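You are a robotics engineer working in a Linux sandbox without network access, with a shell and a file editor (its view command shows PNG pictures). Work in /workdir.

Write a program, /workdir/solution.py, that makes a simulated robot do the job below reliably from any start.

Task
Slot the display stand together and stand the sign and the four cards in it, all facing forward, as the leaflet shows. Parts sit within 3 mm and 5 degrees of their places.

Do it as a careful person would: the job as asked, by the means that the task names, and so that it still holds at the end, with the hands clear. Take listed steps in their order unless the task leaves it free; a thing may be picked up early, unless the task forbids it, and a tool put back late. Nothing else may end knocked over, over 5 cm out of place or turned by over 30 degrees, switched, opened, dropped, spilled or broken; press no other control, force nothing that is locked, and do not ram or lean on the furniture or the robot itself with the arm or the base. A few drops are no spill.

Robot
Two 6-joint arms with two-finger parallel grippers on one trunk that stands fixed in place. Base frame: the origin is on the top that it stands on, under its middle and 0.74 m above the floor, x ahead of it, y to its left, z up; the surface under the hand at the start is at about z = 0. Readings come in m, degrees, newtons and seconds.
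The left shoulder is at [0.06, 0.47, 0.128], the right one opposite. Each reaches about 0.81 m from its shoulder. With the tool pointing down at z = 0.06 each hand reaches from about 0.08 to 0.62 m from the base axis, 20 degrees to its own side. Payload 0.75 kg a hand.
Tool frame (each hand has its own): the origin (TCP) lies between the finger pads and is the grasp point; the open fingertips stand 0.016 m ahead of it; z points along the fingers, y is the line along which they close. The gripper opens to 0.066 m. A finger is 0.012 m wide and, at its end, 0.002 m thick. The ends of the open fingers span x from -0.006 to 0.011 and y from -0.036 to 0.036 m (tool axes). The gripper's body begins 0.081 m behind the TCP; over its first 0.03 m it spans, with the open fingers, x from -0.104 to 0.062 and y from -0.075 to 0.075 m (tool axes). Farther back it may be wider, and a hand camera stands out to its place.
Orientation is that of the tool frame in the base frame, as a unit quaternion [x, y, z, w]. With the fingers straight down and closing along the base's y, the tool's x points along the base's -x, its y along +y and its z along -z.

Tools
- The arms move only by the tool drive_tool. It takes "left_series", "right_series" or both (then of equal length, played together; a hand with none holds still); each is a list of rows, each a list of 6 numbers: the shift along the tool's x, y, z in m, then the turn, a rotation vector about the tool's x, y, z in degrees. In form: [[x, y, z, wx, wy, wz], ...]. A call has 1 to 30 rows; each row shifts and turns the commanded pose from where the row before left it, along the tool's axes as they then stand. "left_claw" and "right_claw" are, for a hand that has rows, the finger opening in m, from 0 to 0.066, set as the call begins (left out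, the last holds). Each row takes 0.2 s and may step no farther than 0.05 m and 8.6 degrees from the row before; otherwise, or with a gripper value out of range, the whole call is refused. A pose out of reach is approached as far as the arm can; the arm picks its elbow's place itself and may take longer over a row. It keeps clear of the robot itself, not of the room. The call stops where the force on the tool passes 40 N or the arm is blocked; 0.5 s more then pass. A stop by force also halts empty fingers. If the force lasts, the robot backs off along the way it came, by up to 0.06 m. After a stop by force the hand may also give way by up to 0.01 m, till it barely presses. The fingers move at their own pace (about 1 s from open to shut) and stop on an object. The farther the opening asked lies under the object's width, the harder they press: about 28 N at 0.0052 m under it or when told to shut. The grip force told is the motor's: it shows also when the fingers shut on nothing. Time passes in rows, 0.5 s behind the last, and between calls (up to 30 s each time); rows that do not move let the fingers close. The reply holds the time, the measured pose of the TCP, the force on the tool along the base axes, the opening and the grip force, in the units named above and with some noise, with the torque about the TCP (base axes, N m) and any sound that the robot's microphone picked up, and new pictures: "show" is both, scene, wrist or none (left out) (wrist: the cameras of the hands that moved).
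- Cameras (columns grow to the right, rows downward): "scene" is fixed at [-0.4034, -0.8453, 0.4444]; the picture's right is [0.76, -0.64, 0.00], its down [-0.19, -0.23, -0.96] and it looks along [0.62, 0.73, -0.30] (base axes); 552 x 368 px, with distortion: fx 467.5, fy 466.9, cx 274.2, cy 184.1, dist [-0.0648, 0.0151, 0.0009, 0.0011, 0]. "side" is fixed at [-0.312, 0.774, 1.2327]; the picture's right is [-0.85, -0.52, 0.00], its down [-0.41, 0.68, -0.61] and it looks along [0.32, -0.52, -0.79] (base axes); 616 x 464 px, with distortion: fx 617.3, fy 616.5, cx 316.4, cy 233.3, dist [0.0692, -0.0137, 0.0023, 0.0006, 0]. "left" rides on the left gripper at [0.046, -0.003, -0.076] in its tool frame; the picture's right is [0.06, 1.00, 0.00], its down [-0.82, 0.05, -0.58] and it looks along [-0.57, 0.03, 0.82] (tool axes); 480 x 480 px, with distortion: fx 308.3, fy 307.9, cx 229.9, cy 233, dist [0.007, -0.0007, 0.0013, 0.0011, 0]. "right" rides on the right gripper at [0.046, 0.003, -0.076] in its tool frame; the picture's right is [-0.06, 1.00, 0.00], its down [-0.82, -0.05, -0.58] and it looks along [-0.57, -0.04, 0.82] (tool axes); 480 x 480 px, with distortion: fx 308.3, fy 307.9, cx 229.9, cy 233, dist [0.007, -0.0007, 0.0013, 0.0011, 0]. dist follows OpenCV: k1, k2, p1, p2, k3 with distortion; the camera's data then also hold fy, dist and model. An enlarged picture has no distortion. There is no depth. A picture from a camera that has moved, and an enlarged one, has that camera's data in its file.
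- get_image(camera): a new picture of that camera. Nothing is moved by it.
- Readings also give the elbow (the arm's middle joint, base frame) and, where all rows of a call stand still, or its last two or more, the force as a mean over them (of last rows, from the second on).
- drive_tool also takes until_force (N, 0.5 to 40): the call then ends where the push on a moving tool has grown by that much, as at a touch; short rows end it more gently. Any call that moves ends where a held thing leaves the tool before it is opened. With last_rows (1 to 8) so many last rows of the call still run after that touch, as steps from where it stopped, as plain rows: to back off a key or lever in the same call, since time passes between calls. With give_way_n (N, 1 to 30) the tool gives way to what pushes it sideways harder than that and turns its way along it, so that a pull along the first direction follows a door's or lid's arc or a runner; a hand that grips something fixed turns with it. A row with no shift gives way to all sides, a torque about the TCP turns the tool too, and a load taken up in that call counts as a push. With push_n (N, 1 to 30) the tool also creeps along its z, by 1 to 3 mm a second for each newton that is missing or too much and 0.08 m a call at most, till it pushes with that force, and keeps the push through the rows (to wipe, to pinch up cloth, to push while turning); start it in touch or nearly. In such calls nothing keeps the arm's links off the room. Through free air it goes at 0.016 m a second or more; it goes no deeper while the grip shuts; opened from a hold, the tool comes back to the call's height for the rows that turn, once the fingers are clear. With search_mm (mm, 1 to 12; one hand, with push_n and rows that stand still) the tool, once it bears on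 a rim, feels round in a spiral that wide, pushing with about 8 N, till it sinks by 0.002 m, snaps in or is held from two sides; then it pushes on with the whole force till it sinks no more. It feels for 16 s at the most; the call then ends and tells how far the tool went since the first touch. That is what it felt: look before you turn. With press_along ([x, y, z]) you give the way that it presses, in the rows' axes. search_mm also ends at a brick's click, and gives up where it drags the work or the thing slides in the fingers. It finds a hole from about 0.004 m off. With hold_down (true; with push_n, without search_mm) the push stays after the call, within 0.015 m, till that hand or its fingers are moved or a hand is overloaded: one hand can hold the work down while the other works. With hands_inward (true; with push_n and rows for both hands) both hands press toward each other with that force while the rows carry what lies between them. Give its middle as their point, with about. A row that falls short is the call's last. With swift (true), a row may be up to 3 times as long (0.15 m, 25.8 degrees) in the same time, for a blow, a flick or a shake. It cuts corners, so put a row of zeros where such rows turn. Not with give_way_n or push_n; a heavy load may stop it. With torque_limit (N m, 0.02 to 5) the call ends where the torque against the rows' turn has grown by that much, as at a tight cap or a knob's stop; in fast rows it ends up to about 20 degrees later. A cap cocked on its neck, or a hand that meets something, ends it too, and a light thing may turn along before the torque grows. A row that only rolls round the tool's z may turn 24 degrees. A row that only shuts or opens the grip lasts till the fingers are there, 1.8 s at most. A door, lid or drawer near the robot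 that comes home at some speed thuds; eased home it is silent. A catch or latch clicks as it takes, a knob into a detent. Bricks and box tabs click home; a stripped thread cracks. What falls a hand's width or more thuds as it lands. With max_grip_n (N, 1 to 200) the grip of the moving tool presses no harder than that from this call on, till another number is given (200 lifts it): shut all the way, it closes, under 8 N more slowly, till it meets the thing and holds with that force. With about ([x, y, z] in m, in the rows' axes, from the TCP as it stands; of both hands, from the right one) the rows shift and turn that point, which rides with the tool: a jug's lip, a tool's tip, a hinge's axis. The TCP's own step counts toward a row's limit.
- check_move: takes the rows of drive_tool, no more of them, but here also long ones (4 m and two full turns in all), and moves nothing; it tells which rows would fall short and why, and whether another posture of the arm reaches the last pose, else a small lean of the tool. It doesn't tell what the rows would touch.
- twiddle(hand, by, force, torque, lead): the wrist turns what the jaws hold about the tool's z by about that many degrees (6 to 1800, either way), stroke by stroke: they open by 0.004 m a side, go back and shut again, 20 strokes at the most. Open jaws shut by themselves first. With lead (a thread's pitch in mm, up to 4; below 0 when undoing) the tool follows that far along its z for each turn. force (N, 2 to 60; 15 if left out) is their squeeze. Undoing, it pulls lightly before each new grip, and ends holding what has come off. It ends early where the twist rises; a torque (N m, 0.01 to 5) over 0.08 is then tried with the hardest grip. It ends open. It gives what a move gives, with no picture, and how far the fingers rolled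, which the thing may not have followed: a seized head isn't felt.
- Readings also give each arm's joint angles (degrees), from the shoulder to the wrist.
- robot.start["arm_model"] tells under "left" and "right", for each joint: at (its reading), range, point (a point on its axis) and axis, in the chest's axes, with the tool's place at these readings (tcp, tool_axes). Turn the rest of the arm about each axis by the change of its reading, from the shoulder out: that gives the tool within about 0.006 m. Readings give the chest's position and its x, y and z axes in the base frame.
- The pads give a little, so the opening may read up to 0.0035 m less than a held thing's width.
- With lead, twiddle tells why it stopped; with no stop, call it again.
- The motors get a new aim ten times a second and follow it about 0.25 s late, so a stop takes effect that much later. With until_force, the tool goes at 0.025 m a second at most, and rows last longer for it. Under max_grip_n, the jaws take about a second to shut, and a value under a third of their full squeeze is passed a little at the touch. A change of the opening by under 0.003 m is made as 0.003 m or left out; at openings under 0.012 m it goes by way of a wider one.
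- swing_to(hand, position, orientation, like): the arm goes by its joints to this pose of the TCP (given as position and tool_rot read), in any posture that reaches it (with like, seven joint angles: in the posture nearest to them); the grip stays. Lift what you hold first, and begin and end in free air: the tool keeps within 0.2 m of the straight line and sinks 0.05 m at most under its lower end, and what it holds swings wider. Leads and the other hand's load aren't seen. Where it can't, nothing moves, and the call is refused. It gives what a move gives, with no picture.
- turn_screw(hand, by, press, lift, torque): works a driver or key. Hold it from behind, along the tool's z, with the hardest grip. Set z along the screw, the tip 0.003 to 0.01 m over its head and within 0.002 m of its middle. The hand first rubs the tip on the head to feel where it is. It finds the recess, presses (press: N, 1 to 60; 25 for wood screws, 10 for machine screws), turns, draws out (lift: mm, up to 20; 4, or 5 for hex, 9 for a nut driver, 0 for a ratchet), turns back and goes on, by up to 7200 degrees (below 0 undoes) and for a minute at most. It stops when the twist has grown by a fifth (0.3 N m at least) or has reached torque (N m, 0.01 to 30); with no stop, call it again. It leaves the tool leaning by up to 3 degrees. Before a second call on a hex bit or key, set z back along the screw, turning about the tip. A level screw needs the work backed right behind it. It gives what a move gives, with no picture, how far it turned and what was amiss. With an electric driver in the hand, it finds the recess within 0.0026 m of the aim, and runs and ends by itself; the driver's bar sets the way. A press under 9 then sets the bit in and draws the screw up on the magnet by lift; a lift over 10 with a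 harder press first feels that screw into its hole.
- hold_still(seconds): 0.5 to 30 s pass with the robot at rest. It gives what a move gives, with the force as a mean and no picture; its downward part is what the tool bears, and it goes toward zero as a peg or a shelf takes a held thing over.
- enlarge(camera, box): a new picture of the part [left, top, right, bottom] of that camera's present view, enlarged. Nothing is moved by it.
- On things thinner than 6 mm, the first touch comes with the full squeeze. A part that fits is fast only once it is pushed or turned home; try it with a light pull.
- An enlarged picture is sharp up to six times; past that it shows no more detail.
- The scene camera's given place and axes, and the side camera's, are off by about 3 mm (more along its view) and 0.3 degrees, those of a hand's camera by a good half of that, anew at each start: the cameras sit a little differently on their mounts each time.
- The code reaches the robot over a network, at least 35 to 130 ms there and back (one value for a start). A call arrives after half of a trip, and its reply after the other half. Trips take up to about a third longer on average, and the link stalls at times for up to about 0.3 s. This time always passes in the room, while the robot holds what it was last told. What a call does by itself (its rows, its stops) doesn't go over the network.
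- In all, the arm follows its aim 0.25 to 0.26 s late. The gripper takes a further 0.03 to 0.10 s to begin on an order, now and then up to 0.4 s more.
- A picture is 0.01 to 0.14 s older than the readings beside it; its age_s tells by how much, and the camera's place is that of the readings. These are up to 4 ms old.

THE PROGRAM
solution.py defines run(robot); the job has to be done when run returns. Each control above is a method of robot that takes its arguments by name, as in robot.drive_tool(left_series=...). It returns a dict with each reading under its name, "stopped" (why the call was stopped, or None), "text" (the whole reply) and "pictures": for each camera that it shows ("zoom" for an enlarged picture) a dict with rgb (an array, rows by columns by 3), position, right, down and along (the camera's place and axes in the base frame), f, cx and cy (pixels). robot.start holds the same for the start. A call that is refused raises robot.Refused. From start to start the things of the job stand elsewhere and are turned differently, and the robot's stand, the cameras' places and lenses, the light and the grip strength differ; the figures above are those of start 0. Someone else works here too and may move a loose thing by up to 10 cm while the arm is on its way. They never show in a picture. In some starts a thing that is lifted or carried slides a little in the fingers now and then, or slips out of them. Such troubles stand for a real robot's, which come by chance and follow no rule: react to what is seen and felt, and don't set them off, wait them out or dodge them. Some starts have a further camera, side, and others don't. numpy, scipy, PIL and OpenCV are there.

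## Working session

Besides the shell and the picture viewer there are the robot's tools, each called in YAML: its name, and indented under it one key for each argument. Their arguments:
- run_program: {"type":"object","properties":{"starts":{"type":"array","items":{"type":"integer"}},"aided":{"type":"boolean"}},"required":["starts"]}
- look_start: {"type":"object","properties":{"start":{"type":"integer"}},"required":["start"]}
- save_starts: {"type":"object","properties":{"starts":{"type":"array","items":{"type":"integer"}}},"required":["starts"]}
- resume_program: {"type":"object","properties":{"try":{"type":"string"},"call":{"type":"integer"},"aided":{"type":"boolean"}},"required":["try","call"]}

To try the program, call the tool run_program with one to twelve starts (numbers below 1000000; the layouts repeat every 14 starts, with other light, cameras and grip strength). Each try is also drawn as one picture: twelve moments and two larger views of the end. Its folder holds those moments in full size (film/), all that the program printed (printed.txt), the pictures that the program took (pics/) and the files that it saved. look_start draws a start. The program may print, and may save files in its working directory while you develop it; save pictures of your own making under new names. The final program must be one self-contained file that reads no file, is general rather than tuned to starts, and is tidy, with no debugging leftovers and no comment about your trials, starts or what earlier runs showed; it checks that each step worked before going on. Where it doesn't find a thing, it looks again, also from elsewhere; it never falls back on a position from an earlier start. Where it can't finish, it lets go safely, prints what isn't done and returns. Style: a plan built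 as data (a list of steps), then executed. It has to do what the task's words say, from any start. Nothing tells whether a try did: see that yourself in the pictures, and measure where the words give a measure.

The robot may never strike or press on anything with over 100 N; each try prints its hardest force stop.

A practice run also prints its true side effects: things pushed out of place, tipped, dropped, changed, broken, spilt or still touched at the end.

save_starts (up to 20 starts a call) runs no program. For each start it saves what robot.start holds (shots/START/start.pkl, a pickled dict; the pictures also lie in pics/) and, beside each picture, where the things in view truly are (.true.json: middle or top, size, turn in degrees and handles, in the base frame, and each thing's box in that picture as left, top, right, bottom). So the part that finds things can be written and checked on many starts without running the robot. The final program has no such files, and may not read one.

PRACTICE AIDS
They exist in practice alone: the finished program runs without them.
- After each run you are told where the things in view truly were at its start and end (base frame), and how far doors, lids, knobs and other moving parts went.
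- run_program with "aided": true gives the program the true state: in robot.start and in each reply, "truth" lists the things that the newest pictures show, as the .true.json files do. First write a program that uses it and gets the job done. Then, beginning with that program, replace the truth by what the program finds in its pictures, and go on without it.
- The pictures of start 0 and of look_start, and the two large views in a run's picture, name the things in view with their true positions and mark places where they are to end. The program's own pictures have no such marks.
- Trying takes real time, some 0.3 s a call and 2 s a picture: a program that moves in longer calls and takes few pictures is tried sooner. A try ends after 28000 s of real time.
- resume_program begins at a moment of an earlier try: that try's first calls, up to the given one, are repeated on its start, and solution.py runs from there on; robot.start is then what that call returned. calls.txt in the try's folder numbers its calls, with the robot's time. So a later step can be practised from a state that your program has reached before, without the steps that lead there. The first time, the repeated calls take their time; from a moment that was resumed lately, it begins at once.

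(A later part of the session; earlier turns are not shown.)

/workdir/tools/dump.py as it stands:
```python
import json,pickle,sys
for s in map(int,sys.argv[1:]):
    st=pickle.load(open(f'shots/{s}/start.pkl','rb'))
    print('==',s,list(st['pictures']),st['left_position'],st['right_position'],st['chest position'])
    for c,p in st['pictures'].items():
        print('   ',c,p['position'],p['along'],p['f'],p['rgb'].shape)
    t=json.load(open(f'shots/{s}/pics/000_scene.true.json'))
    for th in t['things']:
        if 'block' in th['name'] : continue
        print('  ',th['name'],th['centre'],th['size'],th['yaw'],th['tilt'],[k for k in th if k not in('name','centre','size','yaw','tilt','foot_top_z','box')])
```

View /workdir/scratch/side0.png

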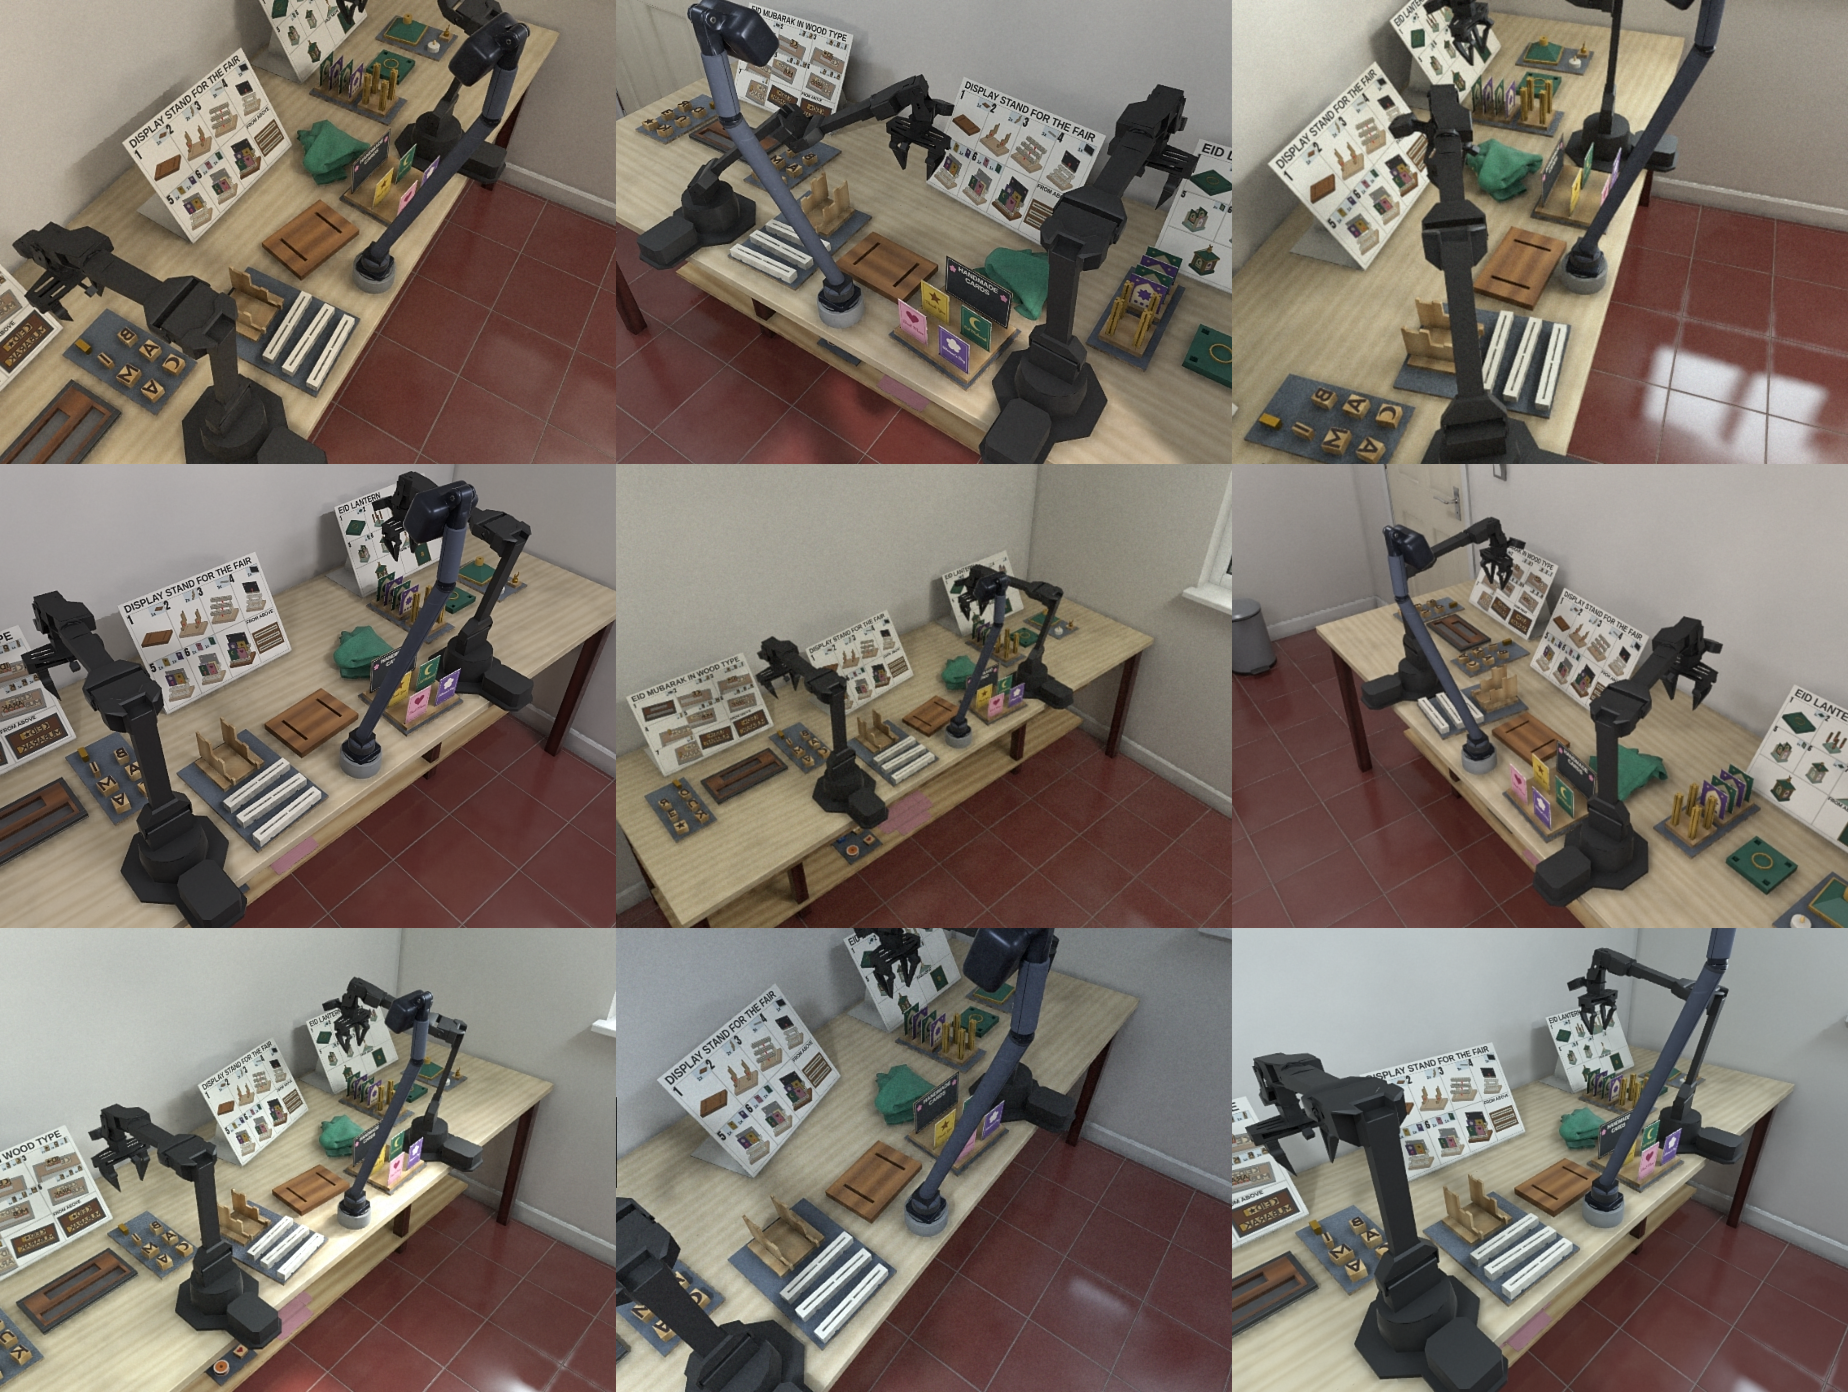

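```bash
cd /workdir; python3 tools/dump.py 7 8 9 10 11 12 13 | grep -v -e lantern -e wedge
```

```text
== 7 ['scene', 'right', 'left', 'side'] [0.3964, 0.4696, 0.2933] [0.349, -0.362, 0.297] [0.0, 0.0001, 0.1279]
    scene [-0.3312 -0.7982  0.4634] [ 0.5461  0.7619 -0.3482] 467.5 (368, 552, 3)
    right [ 0.3027 -0.3595  0.3728] [ 0.5675 -0.0343 -0.8227] 308.3 (480, 480, 3)
    left [0.3504 0.4665 0.3698] [ 0.5654  0.0384 -0.8239] 308.3 (480, 480, 3)
    side [-0.3698  0.4904  0.9409] [ 0.3732 -0.5215 -0.7673] 478.4 (464, 616, 3)
   oak plinth [0.165, -0.013, 0.01] [0.2, 0.14, 0.02] -89.0 0 []
   stepped cheek [0.209, 0.27, 0.054] [0.006, 0.132, 0.092] -94.0 0 []
   stepped cheek [0.204, 0.2, 0.054] [0.006, 0.132, 0.092] -94.0 0 []
   slotted ledge [-0.005, 0.253, 0.019] [0.18, 0.025, 0.022] -93.0 0 []
   slotted ledge [0.051, 0.245, 0.019] [0.18, 0.025, 0.022] -96.0 0 []
   slotted ledge [0.106, 0.238, 0.019] [0.18, 0.025, 0.022] -92.0 0 []
   green stall card [0.081, -0.311, 0.061] [0.074, 0.002, 0.105] -97.0 2 []
   pink stall card [0.024, -0.198, 0.061] [0.074, 0.002, 0.105] -97.0 2 []
   purple stall card [0.012, -0.303, 0.061] [0.074, 0.002, 0.105] -97.0 2 []
   yellow stall card [0.094, -0.206, 0.061] [0.074, 0.002, 0.105] -97.0 2 []
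   stall sign [0.16, -0.268, 0.069] [0.17, 0.002, 0.122] -97.0 1 []Traceback (most recent call last):
  File "/workdir/tools/dump.py", line 10, in <module>
    print('  ',th['name'],th['centre'],th['size'],th['yaw'],th['tilt'],[k for k in th if k not in('name','centre','size','yaw','tilt','foot_top_z','box')])
                                       ~~^^^^^^^^
KeyError: 'size'
```

```bash
cd /workdir; sed -i "s/th\['centre'\],th\['size'\],th\['yaw'\],th\['tilt'\]/th.get('centre'),th.get('size'),th.get('yaw'),th.get('tilt')/" tools/dump.py; python3 tools/dump.py 7 8 9 10 11 12 13 | grep -v -e lantern -e wedge; cat shots/7/pics/000_scene.true.json
```

```text
== 7 ['scene', 'right', 'left', 'side'] [0.3964, 0.4696, 0.2933] [0.349, -0.362, 0.297] [0.0, 0.0001, 0.1279]
    scene [-0.3312 -0.7982  0.4634] [ 0.5461  0.7619 -0.3482] 467.5 (368, 552, 3)
    right [ 0.3027 -0.3595  0.3728] [ 0.5675 -0.0343 -0.8227] 308.3 (480, 480, 3)
    left [0.3504 0.4665 0.3698] [ 0.5654  0.0384 -0.8239] 308.3 (480, 480, 3)
    side [-0.3698  0.4904  0.9409] [ 0.3732 -0.5215 -0.7673] 478.4 (464, 616, 3)
   oak plinth [0.165, -0.013, 0.01] [0.2, 0.14, 0.02] -89.0 0 []
   stepped cheek [0.209, 0.27, 0.054] [0.006, 0.132, 0.092] -94.0 0 []
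   stepped cheek [0.204, 0.2, 0.054] [0.006, 0.132, 0.092] -94.0 0 []
   slotted ledge [-0.005, 0.253, 0.019] [0.18, 0.025, 0.022] -93.0 0 []
   slotted ledge [0.051, 0.245, 0.019] [0.18, 0.025, 0.022] -96.0 0 []
   slotted ledge [0.106, 0.238, 0.019] [0.18, 0.025, 0.022] -92.0 0 []
   green stall card [0.081, -0.311, 0.061] [0.074, 0.002, 0.105] -97.0 2 []
   pink stall card [0.024, -0.198, 0.061] [0.074, 0.002, 0.105] -97.0 2 []
   purple stall card [0.012, -0.303, 0.061] [0.074, 0.002, 0.105] -97.0 2 []
   yellow stall card [0.094, -0.206, 0.061] [0.074, 0.002, 0.105] -97.0 2 []
   stall sign [0.16, -0.268, 0.069] [0.17, 0.002, 0.122] -97.0 1 []
   green t-shirt [0.304, -0.292, 0.023] None None None ['corners', 'top_z', 'own_corners', 'lies_open', 'neck']
== 8 ['scene', 'right', 'left', 'side'] [0.3958, 0.4706, 0.2044] [0.3645, -0.4237, 0.304] [0.0, 0.0, 0.1279]
    scene [-0.5369 -0.6618  0.4881] [ 0.7373  0.5743 -0.3559] 467.5 (368, 552, 3)
    right [ 0.3185 -0.4204  0.3796] [ 0.5683 -0.0355 -0.8221] 308.3 (480, 480, 3)
    left [0.3503 0.4681 0.2811] [ 0.5659  0.0342 -0.8237] 308.3 (480, 480, 3)
    side [-0.4522  0.6744  0.6727] [ 0.5755 -0.6158 -0.5381] 424.0 (464, 616, 3)
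   oak plinth [0.151, -0.011, 0.01] [0.2, 0.14, 0.02] -90.0 0 []
   stepped cheek [0.196, 0.266, 0.054] [0.006, 0.132, 0.092] -91.0 0 []
   stepped cheek [0.195, 0.196, 0.054] [0.006, 0.132, 0.092] -91.0 0 []
   slotted ledge [-0.017, 0.239, 0.019] [0.18, 0.025, 0.022] -90.0 0 []
   slotted ledge [0.039, 0.234, 0.019] [0.18, 0.025, 0.022] -93.0 0 []
   slotted ledge [0.095, 0.229, 0.019] [0.18, 0.025, 0.022] -90.0 0 []
   green stall card [0.064, -0.301, 0.061] [0.074, 0.002, 0.105] -93.0 2 []
   pink stall card [0.0, -0.191, 0.061] [0.074, 0.002, 0.105] -93.0 2 []
   purple stall card [-0.006, -0.297, 0.061] [0.074, 0.002, 0.105] -93.0 2 []
   yellow stall card [0.07, -0.195, 0.061] [0.074, 0.002, 0.105] -93.0 2 []
   stall sign [0.14, -0.252, 0.069] [0.17, 0.002, 0.122] -93.0 1 []
   type board [0.345, 0.462, 0.004] [0.135, 0.26, 0.008] -90.0 0 []
== 9 ['scene', 'right', 'left', 'side'] [0.3955, 0.47, 0.2044] [0.2906, -0.3649, 0.3109] [-0.0001, 0.0001, 0.128]
    scene [-0.926  -0.6756  0.4741] [ 0.8327  0.4976 -0.2429] 467.5 (368, 552, 3)
    right [ 0.2449 -0.3618  0.3867] [ 0.5692 -0.0353 -0.8215] 308.3 (480, 480, 3)
    left [0.3502 0.4673 0.2809] [ 0.5648  0.0343 -0.8245] 308.3 (480, 480, 3)
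    side [0.0308 0.6075 0.9556] [ 0.1174 -0.5687 -0.8141] 484.9 (464, 616, 3)
   oak plinth [0.185, -0.006, 0.01] [0.2, 0.14, 0.02] -90.0 0 []
   stepped cheek [0.195, 0.28, 0.054] [0.006, 0.132, 0.092] -85.0 0 []
   stepped cheek [0.201, 0.21, 0.054] [0.006, 0.132, 0.092] -85.0 0 []
   slotted ledge [-0.014, 0.231, 0.019] [0.18, 0.025, 0.022] -84.0 0 []
   slotted ledge [0.042, 0.232, 0.019] [0.18, 0.025, 0.022] -87.0 0 []
   slotted ledge [0.098, 0.232, 0.019] [0.18, 0.025, 0.022] -84.0 0 []
   green stall card [0.062, -0.303, 0.061] [0.074, 0.002, 0.105] -94.0 2 []
   pink stall card [0.0, -0.192, 0.061] [0.074, 0.002, 0.105] -94.0 2 []
   purple stall card [-0.008, -0.298, 0.061] [0.074, 0.002, 0.105] -94.0 2 []
   yellow stall card [0.07, -0.198, 0.061] [0.074, 0.002, 0.105] -94.0 2 []
   stall sign [0.139, -0.256, 0.069] [0.17, 0.002, 0.122] -94.0 1 []
   type board [0.345, 0.462, 0.004] [0.135, 0.26, 0.008] -90.0 0 []
== 10 ['scene', 'right', 'left', 'side'] [0.3968, 0.471, 0.2934] [0.3774, -0.419, 0.2983] [0.0002, 0.0002, 0.1278]
    scene [-0.6485 -1.0029  0.5768] [ 0.6495  0.691  -0.3173] 467.5 (368, 552, 3)
    right [ 0.3315 -0.4153  0.3742] [ 0.5655 -0.0374 -0.8239] 308.3 (480, 480, 3)
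    left [0.3508 0.4688 0.3699] [ 0.5664  0.0336 -0.8234] 308.3 (480, 480, 3)
    side [-0.429  -0.4935  0.8284] [ 0.5825  0.4527 -0.6751] 516.1 (464, 616, 3)
   oak plinth [0.165, -0.002, 0.01] [0.2, 0.14, 0.02] -86.0 0 []
   stepped cheek [0.212, 0.28, 0.054] [0.006, 0.132, 0.092] -88.0 0 []
   stepped cheek [0.215, 0.21, 0.054] [0.006, 0.132, 0.092] -88.0 0 []
   slotted ledge [0.002, 0.242, 0.019] [0.18, 0.025, 0.022] -87.0 0 []
   slotted ledge [0.058, 0.24, 0.019] [0.18, 0.025, 0.022] -90.0 0 []
   slotted ledge [0.114, 0.238, 0.019] [0.18, 0.025, 0.022] -87.0 0 []
   green stall card [0.097, -0.294, 0.061] [0.074, 0.002, 0.105] -89.0 2 []
   pink stall card [0.024, -0.189, 0.061] [0.074, 0.002, 0.105] -89.0 2 []
   purple stall card [0.027, -0.295, 0.061] [0.074, 0.002, 0.105] -89.0 2 []
   yellow stall card [0.094, -0.188, 0.061] [0.074, 0.002, 0.105] -89.0 2 []
   stall sign [0.169, -0.239, 0.069] [0.17, 0.002, 0.122] -89.0 1 []
== 11 ['scene', 'right', 'left', 'side'] [0.3959, 0.47, 0.2043] [0.3363, -0.3763, 0.3188] [0.0002, -0.0, 0.1278]
    scene [-0.4508  0.8245  0.3723] [ 0.6041 -0.7607 -0.2374] 377.9 (368, 552, 3)
    right [ 0.29   -0.3732  0.3941] [ 0.5675 -0.0392 -0.8225] 308.3 (480, 480, 3)
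    left [0.3496 0.467  0.2805] [ 0.5651  0.0364 -0.8241] 308.3 (480, 480, 3)
    side [-0.3384 -0.6578  1.2098] [ 0.3548  0.4733 -0.8063] 589.3 (464, 616, 3)
   oak plinth [0.186, -0.013, 0.01] [0.2, 0.14, 0.02] -87.0 0 []
   stepped cheek [0.201, 0.275, 0.054] [0.006, 0.132, 0.092] -94.0 0 []
   stepped cheek [0.196, 0.205, 0.054] [0.006, 0.132, 0.092] -94.0 0 []
   slotted ledge [-0.013, 0.26, 0.019] [0.18, 0.025, 0.022] -93.0 0 []
   slotted ledge [0.043, 0.252, 0.019] [0.18, 0.025, 0.022] -96.0 0 []
   slotted ledge [0.099, 0.243, 0.019] [0.18, 0.025, 0.022] -93.0 0 []
   green stall card [0.072, -0.306, 0.061] [0.074, 0.002, 0.105] -95.0 2 []
   pink stall card [0.012, -0.193, 0.061] [0.074, 0.002, 0.105] -95.0 2 []
   purple stall card [0.002, -0.299, 0.061] [0.074, 0.002, 0.105] -95.0 2 []
   yellow stall card [0.082, -0.2, 0.061] [0.074, 0.002, 0.105] -95.0 2 []
   stall sign [0.15, -0.26, 0.069] [0.17, 0.002, 0.122] -95.0 1 []
   type board [0.345, 0.462, 0.004] [0.135, 0.26, 0.008] -90.0 0 []
== 12 ['scene', 'right', 'left', 'side'] [0.3968, 0.4696, 0.2839] [0.3356, -0.4424, 0.2882] [-0.0001, 0.0001, 0.1281]
    scene [-0.4305 -0.7535  0.5695] [ 0.6378  0.6413 -0.4265] 467.5 (368, 552, 3)
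    right [ 0.2892 -0.4394  0.3642] [ 0.5678 -0.0354 -0.8224] 308.3 (480, 480, 3)
    left [0.3507 0.4669 0.3604] [ 0.5666  0.0373 -0.8231] 308.3 (480, 480, 3)
    side [-0.7315  1.0723  1.3194] [ 0.4904 -0.5835 -0.6473] 617.3 (464, 616, 3)
   oak plinth [0.138, -0.006, 0.01] [0.2, 0.14, 0.02] -88.0 0 []
   stepped cheek [0.205, 0.275, 0.054] [0.006, 0.132, 0.092] -88.0 0 []
   stepped cheek [0.208, 0.205, 0.054] [0.006, 0.132, 0.092] -88.0 0 []
   slotted ledge [-0.006, 0.235, 0.019] [0.18, 0.025, 0.022] -87.0 0 []
   slotted ledge [0.051, 0.234, 0.019] [0.18, 0.025, 0.022] -90.0 0 []
   slotted ledge [0.107, 0.232, 0.019] [0.18, 0.025, 0.022] -86.0 0 []
   green stall card [0.065, -0.299, 0.061] [0.074, 0.002, 0.105] -100.0 2 []
   pink stall card [0.013, -0.183, 0.061] [0.074, 0.002, 0.105] -100.0 2 []
   purple stall card [-0.004, -0.288, 0.061] [0.074, 0.002, 0.105] -100.0 2 []
   yellow stall card [0.082, -0.195, 0.061] [0.074, 0.002, 0.105] -100.0 2 []
   stall sign [0.146, -0.26, 0.069] [0.17, 0.002, 0.122] -100.0 1 []
== 13 ['scene', 'right', 'left', 'side'] [0.3536, 0.0278, 0.2148] [0.341, -0.3947, 0.2758] [-0.0001, -0.0, 0.128]
    scene [-0.6838 -0.9539  0.5558] [ 0.6661  0.6787 -0.3094] 467.5 (368, 552, 3)
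    right [ 0.2946 -0.3918  0.3518] [ 0.5675 -0.0356 -0.8227] 308.3 (480, 480, 3)
    left [0.3075 0.0243 0.2907] [ 0.5698  0.0428 -0.8206] 308.3 (480, 480, 3)
    side [-0.3249  0.5254  0.7873] [ 0.4277 -0.553  -0.715 ] 453.6 (464, 616, 3)
   oak plinth [0.197, 0.001, 0.01] [0.2, 0.14, 0.02] -83.0 0 []
   stepped cheek [0.198, 0.288, 0.054] [0.006, 0.132, 0.092] -90.0 0 []
   stepped cheek [0.198, 0.218, 0.054] [0.006, 0.132, 0.092] -90.0 0 []
   slotted ledge [-0.014, 0.259, 0.019] [0.18, 0.025, 0.022] -89.0 0 []
   slotted ledge [0.042, 0.254, 0.019] [0.18, 0.025, 0.022] -92.0 0 []
   slotted ledge [0.098, 0.25, 0.019] [0.18, 0.025, 0.022] -89.0 0 []
   green stall card [0.088, -0.299, 0.061] [0.074, 0.002, 0.105] -88.0 2 []
   pink stall card [0.015, -0.195, 0.061] [0.074, 0.002, 0.105] -88.0 2 []
   purple stall card [0.018, -0.301, 0.061] [0.074, 0.002, 0.105] -88.0 2 []
   yellow stall card [0.085, -0.193, 0.061] [0.074, 0.002, 0.105] -88.0 2 []
   stall sign [0.16, -0.244, 0.069] [0.17, 0.002, 0.122] -88.0 1 []
   display stand leaflet [0.505, 0.13, 0.133] [0.42, 0.193, 0.265] -91.0 0 []
{"time_s": 0.0, "things": [{"name": "oak plinth", "centre": [0.165, -0.013, 0.01], "size": [0.2, 0.14, 0.02], "yaw": -89.0, "tilt": 0, "foot_top_z": [0.0, 0.02], "box": [197, 203, 297, 260]}, {"name": "stepped cheek", "centre": [0.209, 0.27, 0.054], "size": [0.006, 0.132, 0.092], "yaw": -94.0, "tilt": 0, "foot_top_z": [0.009, 0.1], "box": [180, 152, 225, 189]}, {"name": "stepped cheek", "centre": [0.204, 0.2, 0.054], "size": [0.006, 0.132, 0.092], "yaw": -94.0, "tilt": 0, "foot_top_z": [0.009, 0.1], "box": [190, 158, 238, 197]}, {"name": "slotted ledge", "centre": [-0.005, 0.253, 0.019], "size": [0.18, 0.025, 0.022], "yaw": -93.0, "tilt": 0, "foot_top_z": [0.008, 0.03], "box": [114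, 188, 147, 223]}, {"name": "slotted ledge", "centre": [0.051, 0.245, 0.019], "size": [0.18, 0.025, 0.022], "yaw": -96.0, "tilt": 0, "foot_top_z": [0.008, 0.03], "box": [137, 184, 160, 216]}, {"name": "slotted ledge", "centre": [0.106, 0.238, 0.019], "size": [0.18, 0.025, 0.022], "yaw": -92.0, "tilt": 0, "foot_top_z": [0.008, 0.03], "box": [170, 185, 193, 212]}, {"name": "green stall card", "centre": [0.081, -0.311, 0.061], "size": [0.074, 0.002, 0.105], "yaw": -97.0, "tilt": 2, "foot_top_z": [0.008, 0.113], "box": [290, 242, 318, 314]}, {"name": "pink stall card", "centre": [0.024, -0.198, 0.061], "size": [0.074, 0.002, 0.105], "yaw": -97.0, "tilt": 2, "foot_top_z": [0.008, 0.113], "box": [224, 226, 248, 293]}, {"name": "purple stall card", "centre": [0.012, -0.303, 0.061], "size": [0.074, 0.002, 0.105], "yaw": -97.0, "tilt": 2, "foot_top_z": [0.008, 0.113], "box": [252, 252, 278, 328]}, {"name": "yellow stall card", "centre": [0.094, -0.206, 0.061], "size": [0.074, 0.002, 0.105], "yaw": -97.0, "tilt": 2, "foot_top_z": [0.008, 0.113], "box": [260, 217, 283, 282]}, {"name": "stall sign", "centre": [0.16, -0.268, 0.069], "size": [0.17, 0.002, 0.122], "yaw": -97.0, "tilt": 1, "foot_top_z": [0.008, 0.13], "box": [297, 202, 354, 284]}, {"name": "letter i type block", "centre": [0.377, 0.495, 0.02], "size": [0.013, 0.034, 0.023], "yaw": -98.0, "tilt": 0, "foot_top_z": [0.008, 0.031], "box": [212, 150, 222, 157]}, {"name": "letter b type block", "centre": [0.377, 0.429, 0.02], "size": [0.024, 0.034, 0.023], "yaw": -96.0, "tilt": 0, "foot_top_z": [0.008, 0.031], "box": [225, 154, 233, 163]}, {"name": "brass wedge", "centre": [0.441, 0.495, 0.018], "size": [0.015, 0.034, 0.021], "yaw": -95.0, "tilt": 0, "foot_top_z": [0.008, 0.029], "box": [228, 147, 239, 155]}, {"name": "lantern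 post", "centre": [0.305, -0.517, 0.065], "size": [0.016, 0.016, 0.112], "yaw": -90.0, "tilt": 0, "foot_top_z": [0.009, 0.121], "box": [489, 252, 515, 316]}, {"name": "green t-shirt", "centre": [0.304, -0.292, 0.023], "corners": [[0.206, -0.369, 0.014], [0.36, -0.391, 0.023], [0.409, -0.299, 0.002], [0.263, -0.179, 0.005]], "top_z": 0.06, "own_corners": [[0.215, -0.312, 0.002], [0.285, -0.371, 0.015], [0.359, -0.38, 0.011], [0.269, -0.191, 0.001]], "lies_open": 0.24, "neck": [0.411, -0.325, 0.014], "box": [349, 230, 449, 278]}]}
```

look_start:
  start: 1

```text
time_s: 0.0
left_position: [0.2902, -0.0083, 0.214]
left_tool_rot: [0.001, 1.0, 0.006, -0.003]
left_ft_force: [0.5, 0.2, -0.1]
left_ft_torque: [0.05, -0.02, 0.01]
left_grip_width: 0.0659
left_finger_force: 0.0
left_joint angles: [64.3, 48.9, 0.0, 14.8, 0.0, 117.2, 64.2]
left_elbow: [0.1752, 0.231, 0.2808]
right_position: [0.3483, -0.4819, 0.3076]
right_tool_rot: [0.001, 1.0, 0.0, -0.004]
right_ft_force: [-0.5, -0.3, 0.7]
right_ft_torque: [0.04, -0.01, 0.02]
right_grip_width: 0.0659
right_finger_force: 0.1
right_joint angles: [-2.4, -11.4, 0.0, 87.2, 0.0, 104.7, -2.3]
right_elbow: [0.0591, -0.47, 0.4339]
chest position: [0.0, -0.0001, 0.128]
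chest axes: [[1.0, 0.0004, 0.0], [-0.0004, 1.0, 0.0], [0.0, 0.0, 1.0]]
pictures: runs/002_start1/pics/000_scene.png, runs/002_start1/pics/000_right.png, runs/002_start1/pics/000_left.png, runs/002_start1/pics/000_side.png
```

View /workdir/runs/002_start1/pics/000_side.png

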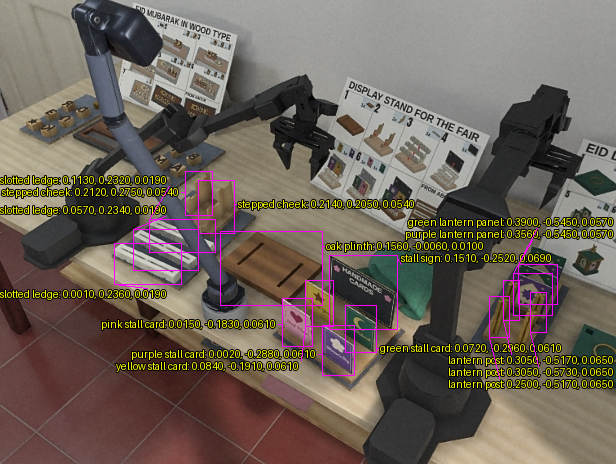

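View /workdir/runs/002_start1/pics/000_left.png

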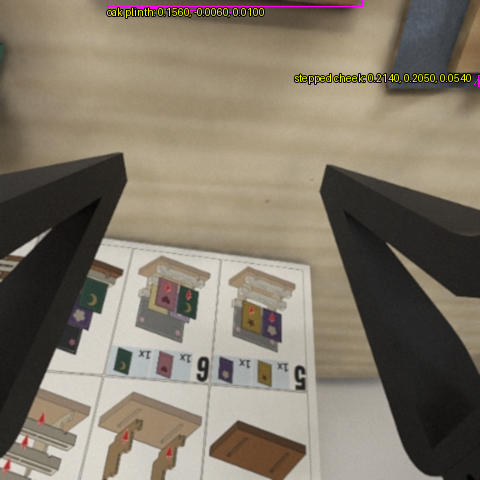

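```bash
cd /workdir; cat > solution.py <<'E'
import numpy as np
def run(robot):
    print([m for m in dir(robot) if not m.startswith('_')])
    r=robot.enlarge(camera='side',box=[310,70,500,230]); print(r['text'])
    print({k:v for k,v in r['pictures']['zoom'].items() if k!='rgb'}, r['pictures']['zoom']['rgb'].shape)
    robot.enlarge(camera='side',box=[330,85,420,165])
    robot.enlarge(camera='side',box=[400,100,490,180])
    robot.enlarge(camera='side',box=[310,135,400,215])
    robot.enlarge(camera='side',box=[380,150,470,230])
    robot.enlarge(camera='side',box=[150,160,260,250])
    robot.enlarge(camera='side',box=[100,205,220,305])
    robot.enlarge(camera='side',box=[210,220,330,310])
    robot.enlarge(camera='side',box=[270,245,420,395])
    r=robot.enlarge(camera='left',box=[100,240,320,480]); print(r['text'])
    print({k:v for k,v in r['pictures']['zoom'].items() if k!='rgb'}, r['pictures']['zoom']['rgb'].shape)
    print(r.get('truth'))
E
```

```text
(no output)
```

run_program:
  starts: [1]
  aided: true

```text
start 1: the program ran to its end; ended at 1 s after 10 calls; force stops 0; side effects: none; picture: runs/003_start1/film.png
truly, at the start (base frame, m): oak plinth middle [0.156, -0.006, 0.01], turned -93.0 degrees; stepped cheek middle [0.212, 0.275, 0.054], turned -88.0 degrees; stepped cheek middle [0.214, 0.205, 0.054], turned -88.0 degrees; slotted ledge middle [0.001, 0.236, 0.019], turned -87.0 degrees; slotted ledge middle [0.057, 0.234, 0.019], turned -90.0 degrees; slotted ledge middle [0.113, 0.232, 0.019], turned -86.0 degrees; green stall card middle [0.072, -0.296, 0.061], turned -97.0 degrees; pink stall card middle [0.015, -0.183, 0.061], turned -97.0 degrees; purple stall card middle [0.002, -0.288, 0.061],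 turned -97.0 degrees; yellow stall card middle [0.084, -0.191, 0.061], turned -97.0 degrees; stall sign middle [0.151, -0.252, 0.069], turned -97.0 degrees; lantern post middle [0.305, -0.517, 0.065], turned -90.0 degrees; purple lantern panel middle [0.356, -0.545, 0.057], turned -90.0 degrees; lantern post middle [0.305, -0.573, 0.065], turned -90.0 degrees; green lantern panel middle [0.39, -0.545, 0.057], turned -90.0 degrees; lantern post middle [0.25, -0.517, 0.065], turned -90.0 degrees
truly, at the end (base frame, m): oak plinth middle [0.156, -0.006, 0.01], turned -93.0 degrees; stepped cheek middle [0.212, 0.275, 0.054], turned -88.0 degrees; stepped cheek middle [0.214, 0.205, 0.054], turned -88.0 degrees; slotted ledge middle [0.001, 0.236, 0.019], turned -87.0 degrees; slotted ledge middle [0.057, 0.234, 0.019], turned -90.0 degrees; slotted ledge middle [0.113, 0.232, 0.019], turned -86.0 degrees; green stall card middle [0.072, -0.296, 0.061], turned -97.0 degrees; pink stall card middle [0.015, -0.183, 0.061], turned -97.0 degrees; purple stall card middle [0.002, -0.288, 0.061], turned -97.0 degrees; yellow stall card middle [0.084, -0.191, 0.061], turned -97.0 degrees; stall sign middle [0.151, -0.252, 0.069], turned -97.0 degrees; lantern post middle [0.305, -0.517, 0.065], turned -90.0 degrees; purple lantern panel middle [0.356, -0.545, 0.057], turned -90.0 degrees; lantern post middle [0.305, -0.573, 0.065], turned -90.0 degrees; green lantern panel middle [0.39, -0.545, 0.057], turned -90.0 degrees; lantern post middle [0.25, -0.517, 0.065], turned -90.0 degrees
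), 'down': array([0.8207, 0.0406, 0.57  ]), 'along': array([ 0.5685,  0.0438, -0.8216]), 'f': 620.2, 'cx': 280.1, 'cy': -14.0, 'age_s': 0.046} (480, 480, 3)
[{'name': 'oak plinth', 'centre': [0.156, -0.006, 0.01], 'size': [0.2, 0.14, 0.02], 'yaw': -93.0, 'tilt': 0, 'foot_top_z': [0.0, 0.02]}, {'name': 'stepped cheek', 'centre': [0.212, 0.275, 0.054], 'size': [0.006, 0.132, 0.092], 'yaw': -88.0, 'tilt': 0, 'foot_top_z': [0.009, 0.1]}, {'name': 'stepped cheek', 'centre': [0.214, 0.205, 0.054], 'size': [0.006, 0.132, 0.092], 'yaw': -88.0, 'tilt': 0, 'foot_top_z': [0.009, 0.1]}, {'name': 'slotted ledge', 'centre': [0.001, 0.236, 0.019], 'size': [0.18, 0.025, 0.022], 'yaw': -87.0, 'tilt': 0, 'foot_top_z': [0.008, 0.03]}, {'name': 'slotted ledge', 'centre': [0.057, 0.234, 0.019], 'size': [0.18, 0.025, 0.022], 'yaw': -90.0, 'tilt': 0, 'foot_top_z': [0.008, 0.03]}, {'name': 'slotted ledge', 'centre': [0.113, 0.232, 0.019], 'size': [0.18, 0.025, 0.022], 'yaw': -86.0, 'tilt': 0, 'foot_top_z': [0.008, 0.03]}, {'name': 'green stall card', 'centre': [0.072, -0.296, 0.061], 'size': [0.074, 0.002, 0.105], 'yaw': -97.0, 'tilt': 2, 'foot_top_z': [0.008, 0.113]}, {'name': 'pink stall card', 'centre': [0.015, -0.183, 0.061], 'size': [0.074, 0.002, 0.105], 'yaw': -97.0, 'tilt': 2, 'foot_top_z': [0.008, 0.113]}, {'name': 'purple stall card', 'centre': [0.002, -0.288, 0.061], 'size': [0.074, 0.002, 0.105], 'yaw': -97.0, 'tilt': 2, 'foot_top_z': [0.008, 0.113]}, {'name': 'yellow stall card', 'centre': [0.084, -0.191, 0.061], 'size': [0.074, 0.002, 0.105], 'yaw': -97.0, 'tilt': 2, 'foot_top_z': [0.008, 0.113]}, {'name': 'stall sign', 'centre': [0.151, -0.252, 0.069], 'size': [0.17, 0.002, 0.122], 'yaw': -97.0, 'tilt': 1, 'foot_top_z': [0.008, 0.13]}, {'name': 'lantern post', 'centre': [0.305, -0.517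, 0.065], 'size': [0.016, 0.016, 0.112], 'yaw': -90.0, 'tilt': 0, 'foot_top_z': [0.009, 0.121]}, {'name': 'purple lantern panel', 'centre': [0.356, -0.545, 0.057], 'size': [0.075, 0.002, 0.097], 'yaw': -90.0, 'tilt': 2, 'foot_top_z': [0.008, 0.105]}, {'name': 'lantern post', 'centre': [0.305, -0.573, 0.065], 'size': [0.016, 0.016, 0.112], 'yaw': -90.0, 'tilt': 0, 'foot_top_z': [0.009, 0.121]}, {'name': 'green lantern panel', 'centre': [0.39, -0.545, 0.057], 'size': [0.075, 0.002, 0.097], 'yaw': -90.0, 'tilt': 2, 'foot_top_z': [0.008, 0.105]}, {'name': 'lantern post', 'centre': [0.25, -0.517, 0.065], 'size': [0.016, 0.016, 0.112], 'yaw': -90.0, 'tilt': 0, 'foot_top_z': [0.009, 0.121]}]
```

```bash
cd /workdir; ls -R runs/003_start1; cat runs/003_start1/printed.txt | cut -c1-600 | head -60; cat runs/003_start1/calls.txt; python3 -c "
from PIL import Image
import glob
fs=sorted(glob.glob('runs/003_start1/pics/*zoom*.png'))
print([(f,Image.open(f).size) for f in fs])
"
```

```text
runs/003_start1:
calls.txt
film
film.png
pics
printed.txt
solution.py

runs/003_start1/film:
00_0s.png
01_0s.png
02_0s.png
03_0s.png
04_0s.png
05_0s.png
06_1s.png
07_1s.png
08_1s.png
09_1s.png
10_1s.png
11_1s.png

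runs/003_start1/pics:
000_left.json
000_left.png
000_right.json
000_right.png
000_scene.json
000_scene.png
000_side.json
000_side.png
001_zoom.json
001_zoom.png
002_zoom.json
002_zoom.png
003_zoom.json
003_zoom.png
004_zoom.json
004_zoom.png
005_zoom.json
005_zoom.png
006_zoom.json
006_zoom.png
007_zoom.json
007_zoom.png
008_zoom.json
008_zoom.png
009_zoom.json
009_zoom.png
010_zoom.json
010_zoom.png
['Refused', 'start']
2.89 times; it has an f, cx and cy of its own
{'position': array([-0.6424, -0.6654,  1.0394]), 'right': array([ 0.5481, -0.8364,  0.    ]), 'down': array([-0.5581, -0.3658, -0.7448]), 'along': array([ 0.6229,  0.4082, -0.6673]), 'f': 1786.1, 'cx': 53.3, 'cy': 471.5, 'age_s': 0.066} (462, 616, 3)
2.01 times; it has an f, cx and cy of its own
{'position': array([ 0.244 , -0.0124,  0.2903]), 'right': array([-0.0583,  0.9982,  0.0129]), 'down': array([0.8207, 0.0406, 0.57  ]), 'along': array([ 0.5685,  0.0438, -0.8216]), 'f': 620.2, 'cx': 280.1, 'cy': -14.0, 'age_s': 0.046} (480, 480, 3)
[{'name': 'oak plinth', 'centre': [0.156, -0.006, 0.01], 'size': [0.2, 0.14, 0.02], 'yaw': -93.0, 'tilt': 0, 'foot_top_z': [0.0, 0.02]}, {'name': 'stepped cheek', 'centre': [0.212, 0.275, 0.054], 'size': [0.006, 0.132, 0.092], 'yaw': -88.0, 'tilt': 0, 'foot_top_z': [0.009, 0.1]}, {'name': 'stepped cheek', 'centre': [0.214, 0.205, 0.054], 'size': [0.006, 0.132, 0.092], 'yaw': -88.0, 'tilt': 0, 'foot_top_z': [0.009, 0.1]}, {'name': 'slotted ledge', 'centre': [0.001, 0.236, 0.019], 'size': [0.18, 0.025, 0.022], 'yaw': -87.0, 'tilt': 0, 'foot_top_z': [0.008, 0.03]}, {'name': 'slotted ledge', 'cent
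1 0.1 s enlarge
2 0.1 s enlarge
3 0.2 s enlarge
4 0.2 s enlarge
5 0.3 s enlarge
6 0.3 s enlarge
7 0.4 s enlarge
8 0.4 s enlarge
9 0.5 s enlarge
10 0.6 s enlarge
[('runs/003_start1/pics/001_zoom.png', (616, 462)), ('runs/003_start1/pics/002_zoom.png', (616, 462)), ('runs/003_start1/pics/003_zoom.png', (616, 462)), ('runs/003_start1/pics/004_zoom.png', (616, 462)), ('runs/003_start1/pics/005_zoom.png', (616, 462)), ('runs/003_start1/pics/006_zoom.png', (616, 462)), ('runs/003_start1/pics/007_zoom.png', (616, 462)), ('runs/003_start1/pics/008_zoom.png', (616, 462)), ('runs/003_start1/pics/009_zoom.png', (616, 462)), ('runs/003_start1/pics/010_zoom.png', (480, 480))]
```

```bash
cd /workdir; cat > tools/mont.py <<'E'
import sys
from PIL import Image, ImageDraw
import os
out=sys.argv[1]; cols=int(sys.argv[2]); fs=sys.argv[3:]
rot=os.environ.get('ROT'); sc=float(os.environ.get('SC',1))
ims=[Image.open(f).convert('RGB') for f in fs]
if rot: ims=[i.rotate(180) for i in ims]
ims=[i.resize((int(i.width*sc),int(i.height*sc)),Image.LANCZOS) for i in ims]
w=max(i.width for i in ims);h=max(i.height for i in ims)
rows=(len(ims)+cols-1)//cols
W=Image.new('RGB',(w*cols,h*rows))
for k,im in enumerate(ims):
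    W.paste(im,((k%cols)*w,(k//cols)*h))
    ImageDraw.Draw(W).text(((k%cols)*w+3,(k//cols)*h+3),os.path.basename(fs[k]),fill=(255,255,0))
W.save(out)
E
python3 tools/mont.py scratch/m.png 3 runs/003_start1/pics/00[1-9]_zoom.png
```

```text
(no output)
```

View /workdir/scratch/m.png

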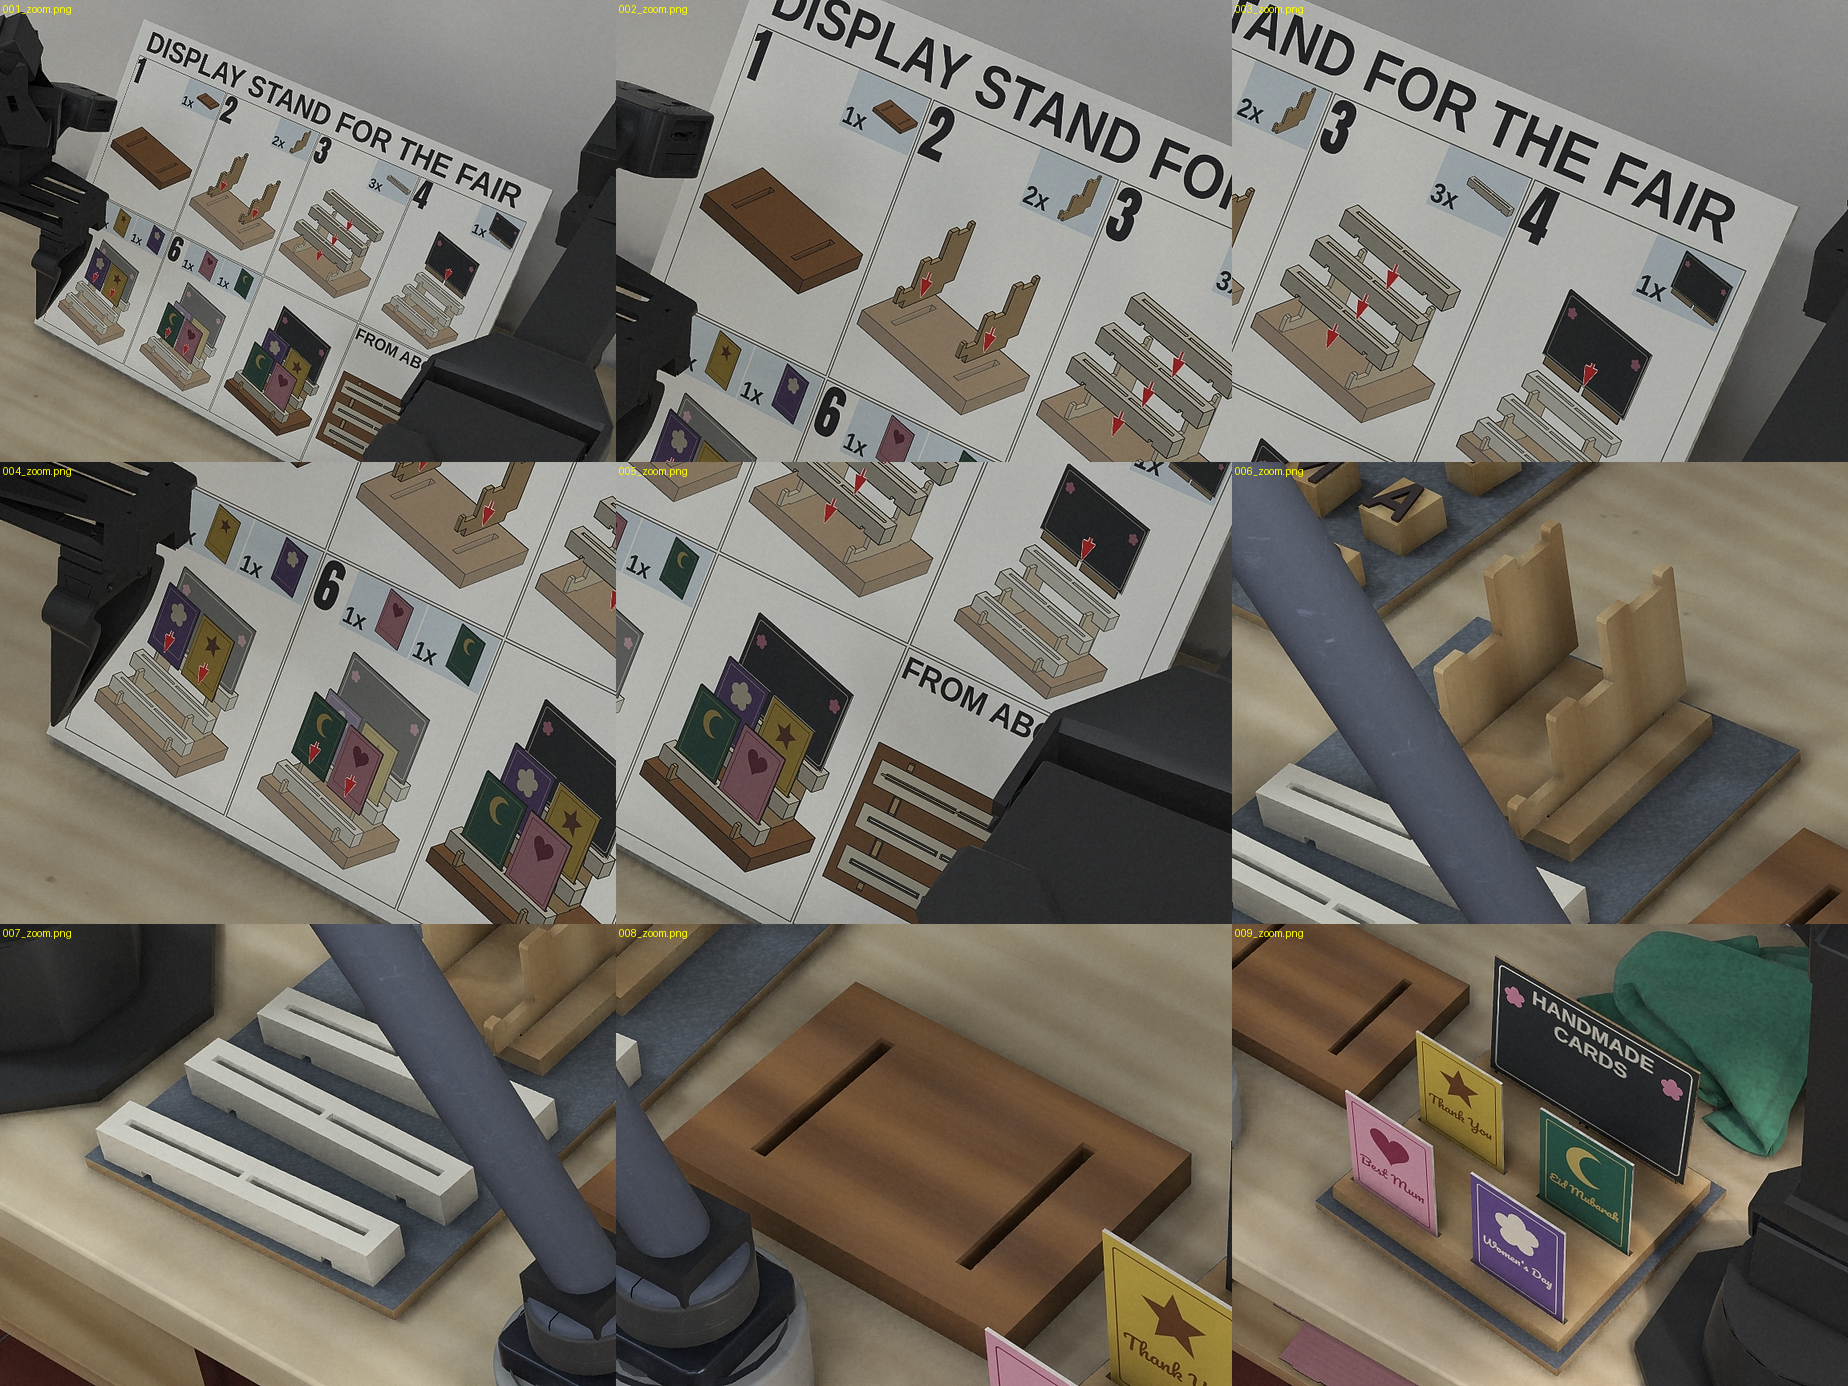

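```bash
cd /workdir; cat > solution.py <<'E'
import numpy as np, cv2
def proj(p,X):
    R=np.array([p['right'],p['down'],p['along']]); c=(np.asarray(X)-p['position'])@R.T
    return c[...,:2]/c[...,2:]*p['f']+[p['cx'],p['cy']]
def run(robot):
    for cam in ('side','scene'):
        p=robot.start['pictures'][cam]
        X=np.array([[x,y,z] for x,z in((0.41,0),(0.56,0.27)) for y in(-0.12,0.36)])
        u=proj(p,X); h,w=p['rgb'].shape[:2]
        b=[max(0,u[:,0].min()),max(0,u[:,1].min()),min(w,u[:,0].max()),min(h,u[:,1].max())]
        robot.enlarge(camera=cam,box=[int(v) for v in b])
E
```

```text
(no output)
```

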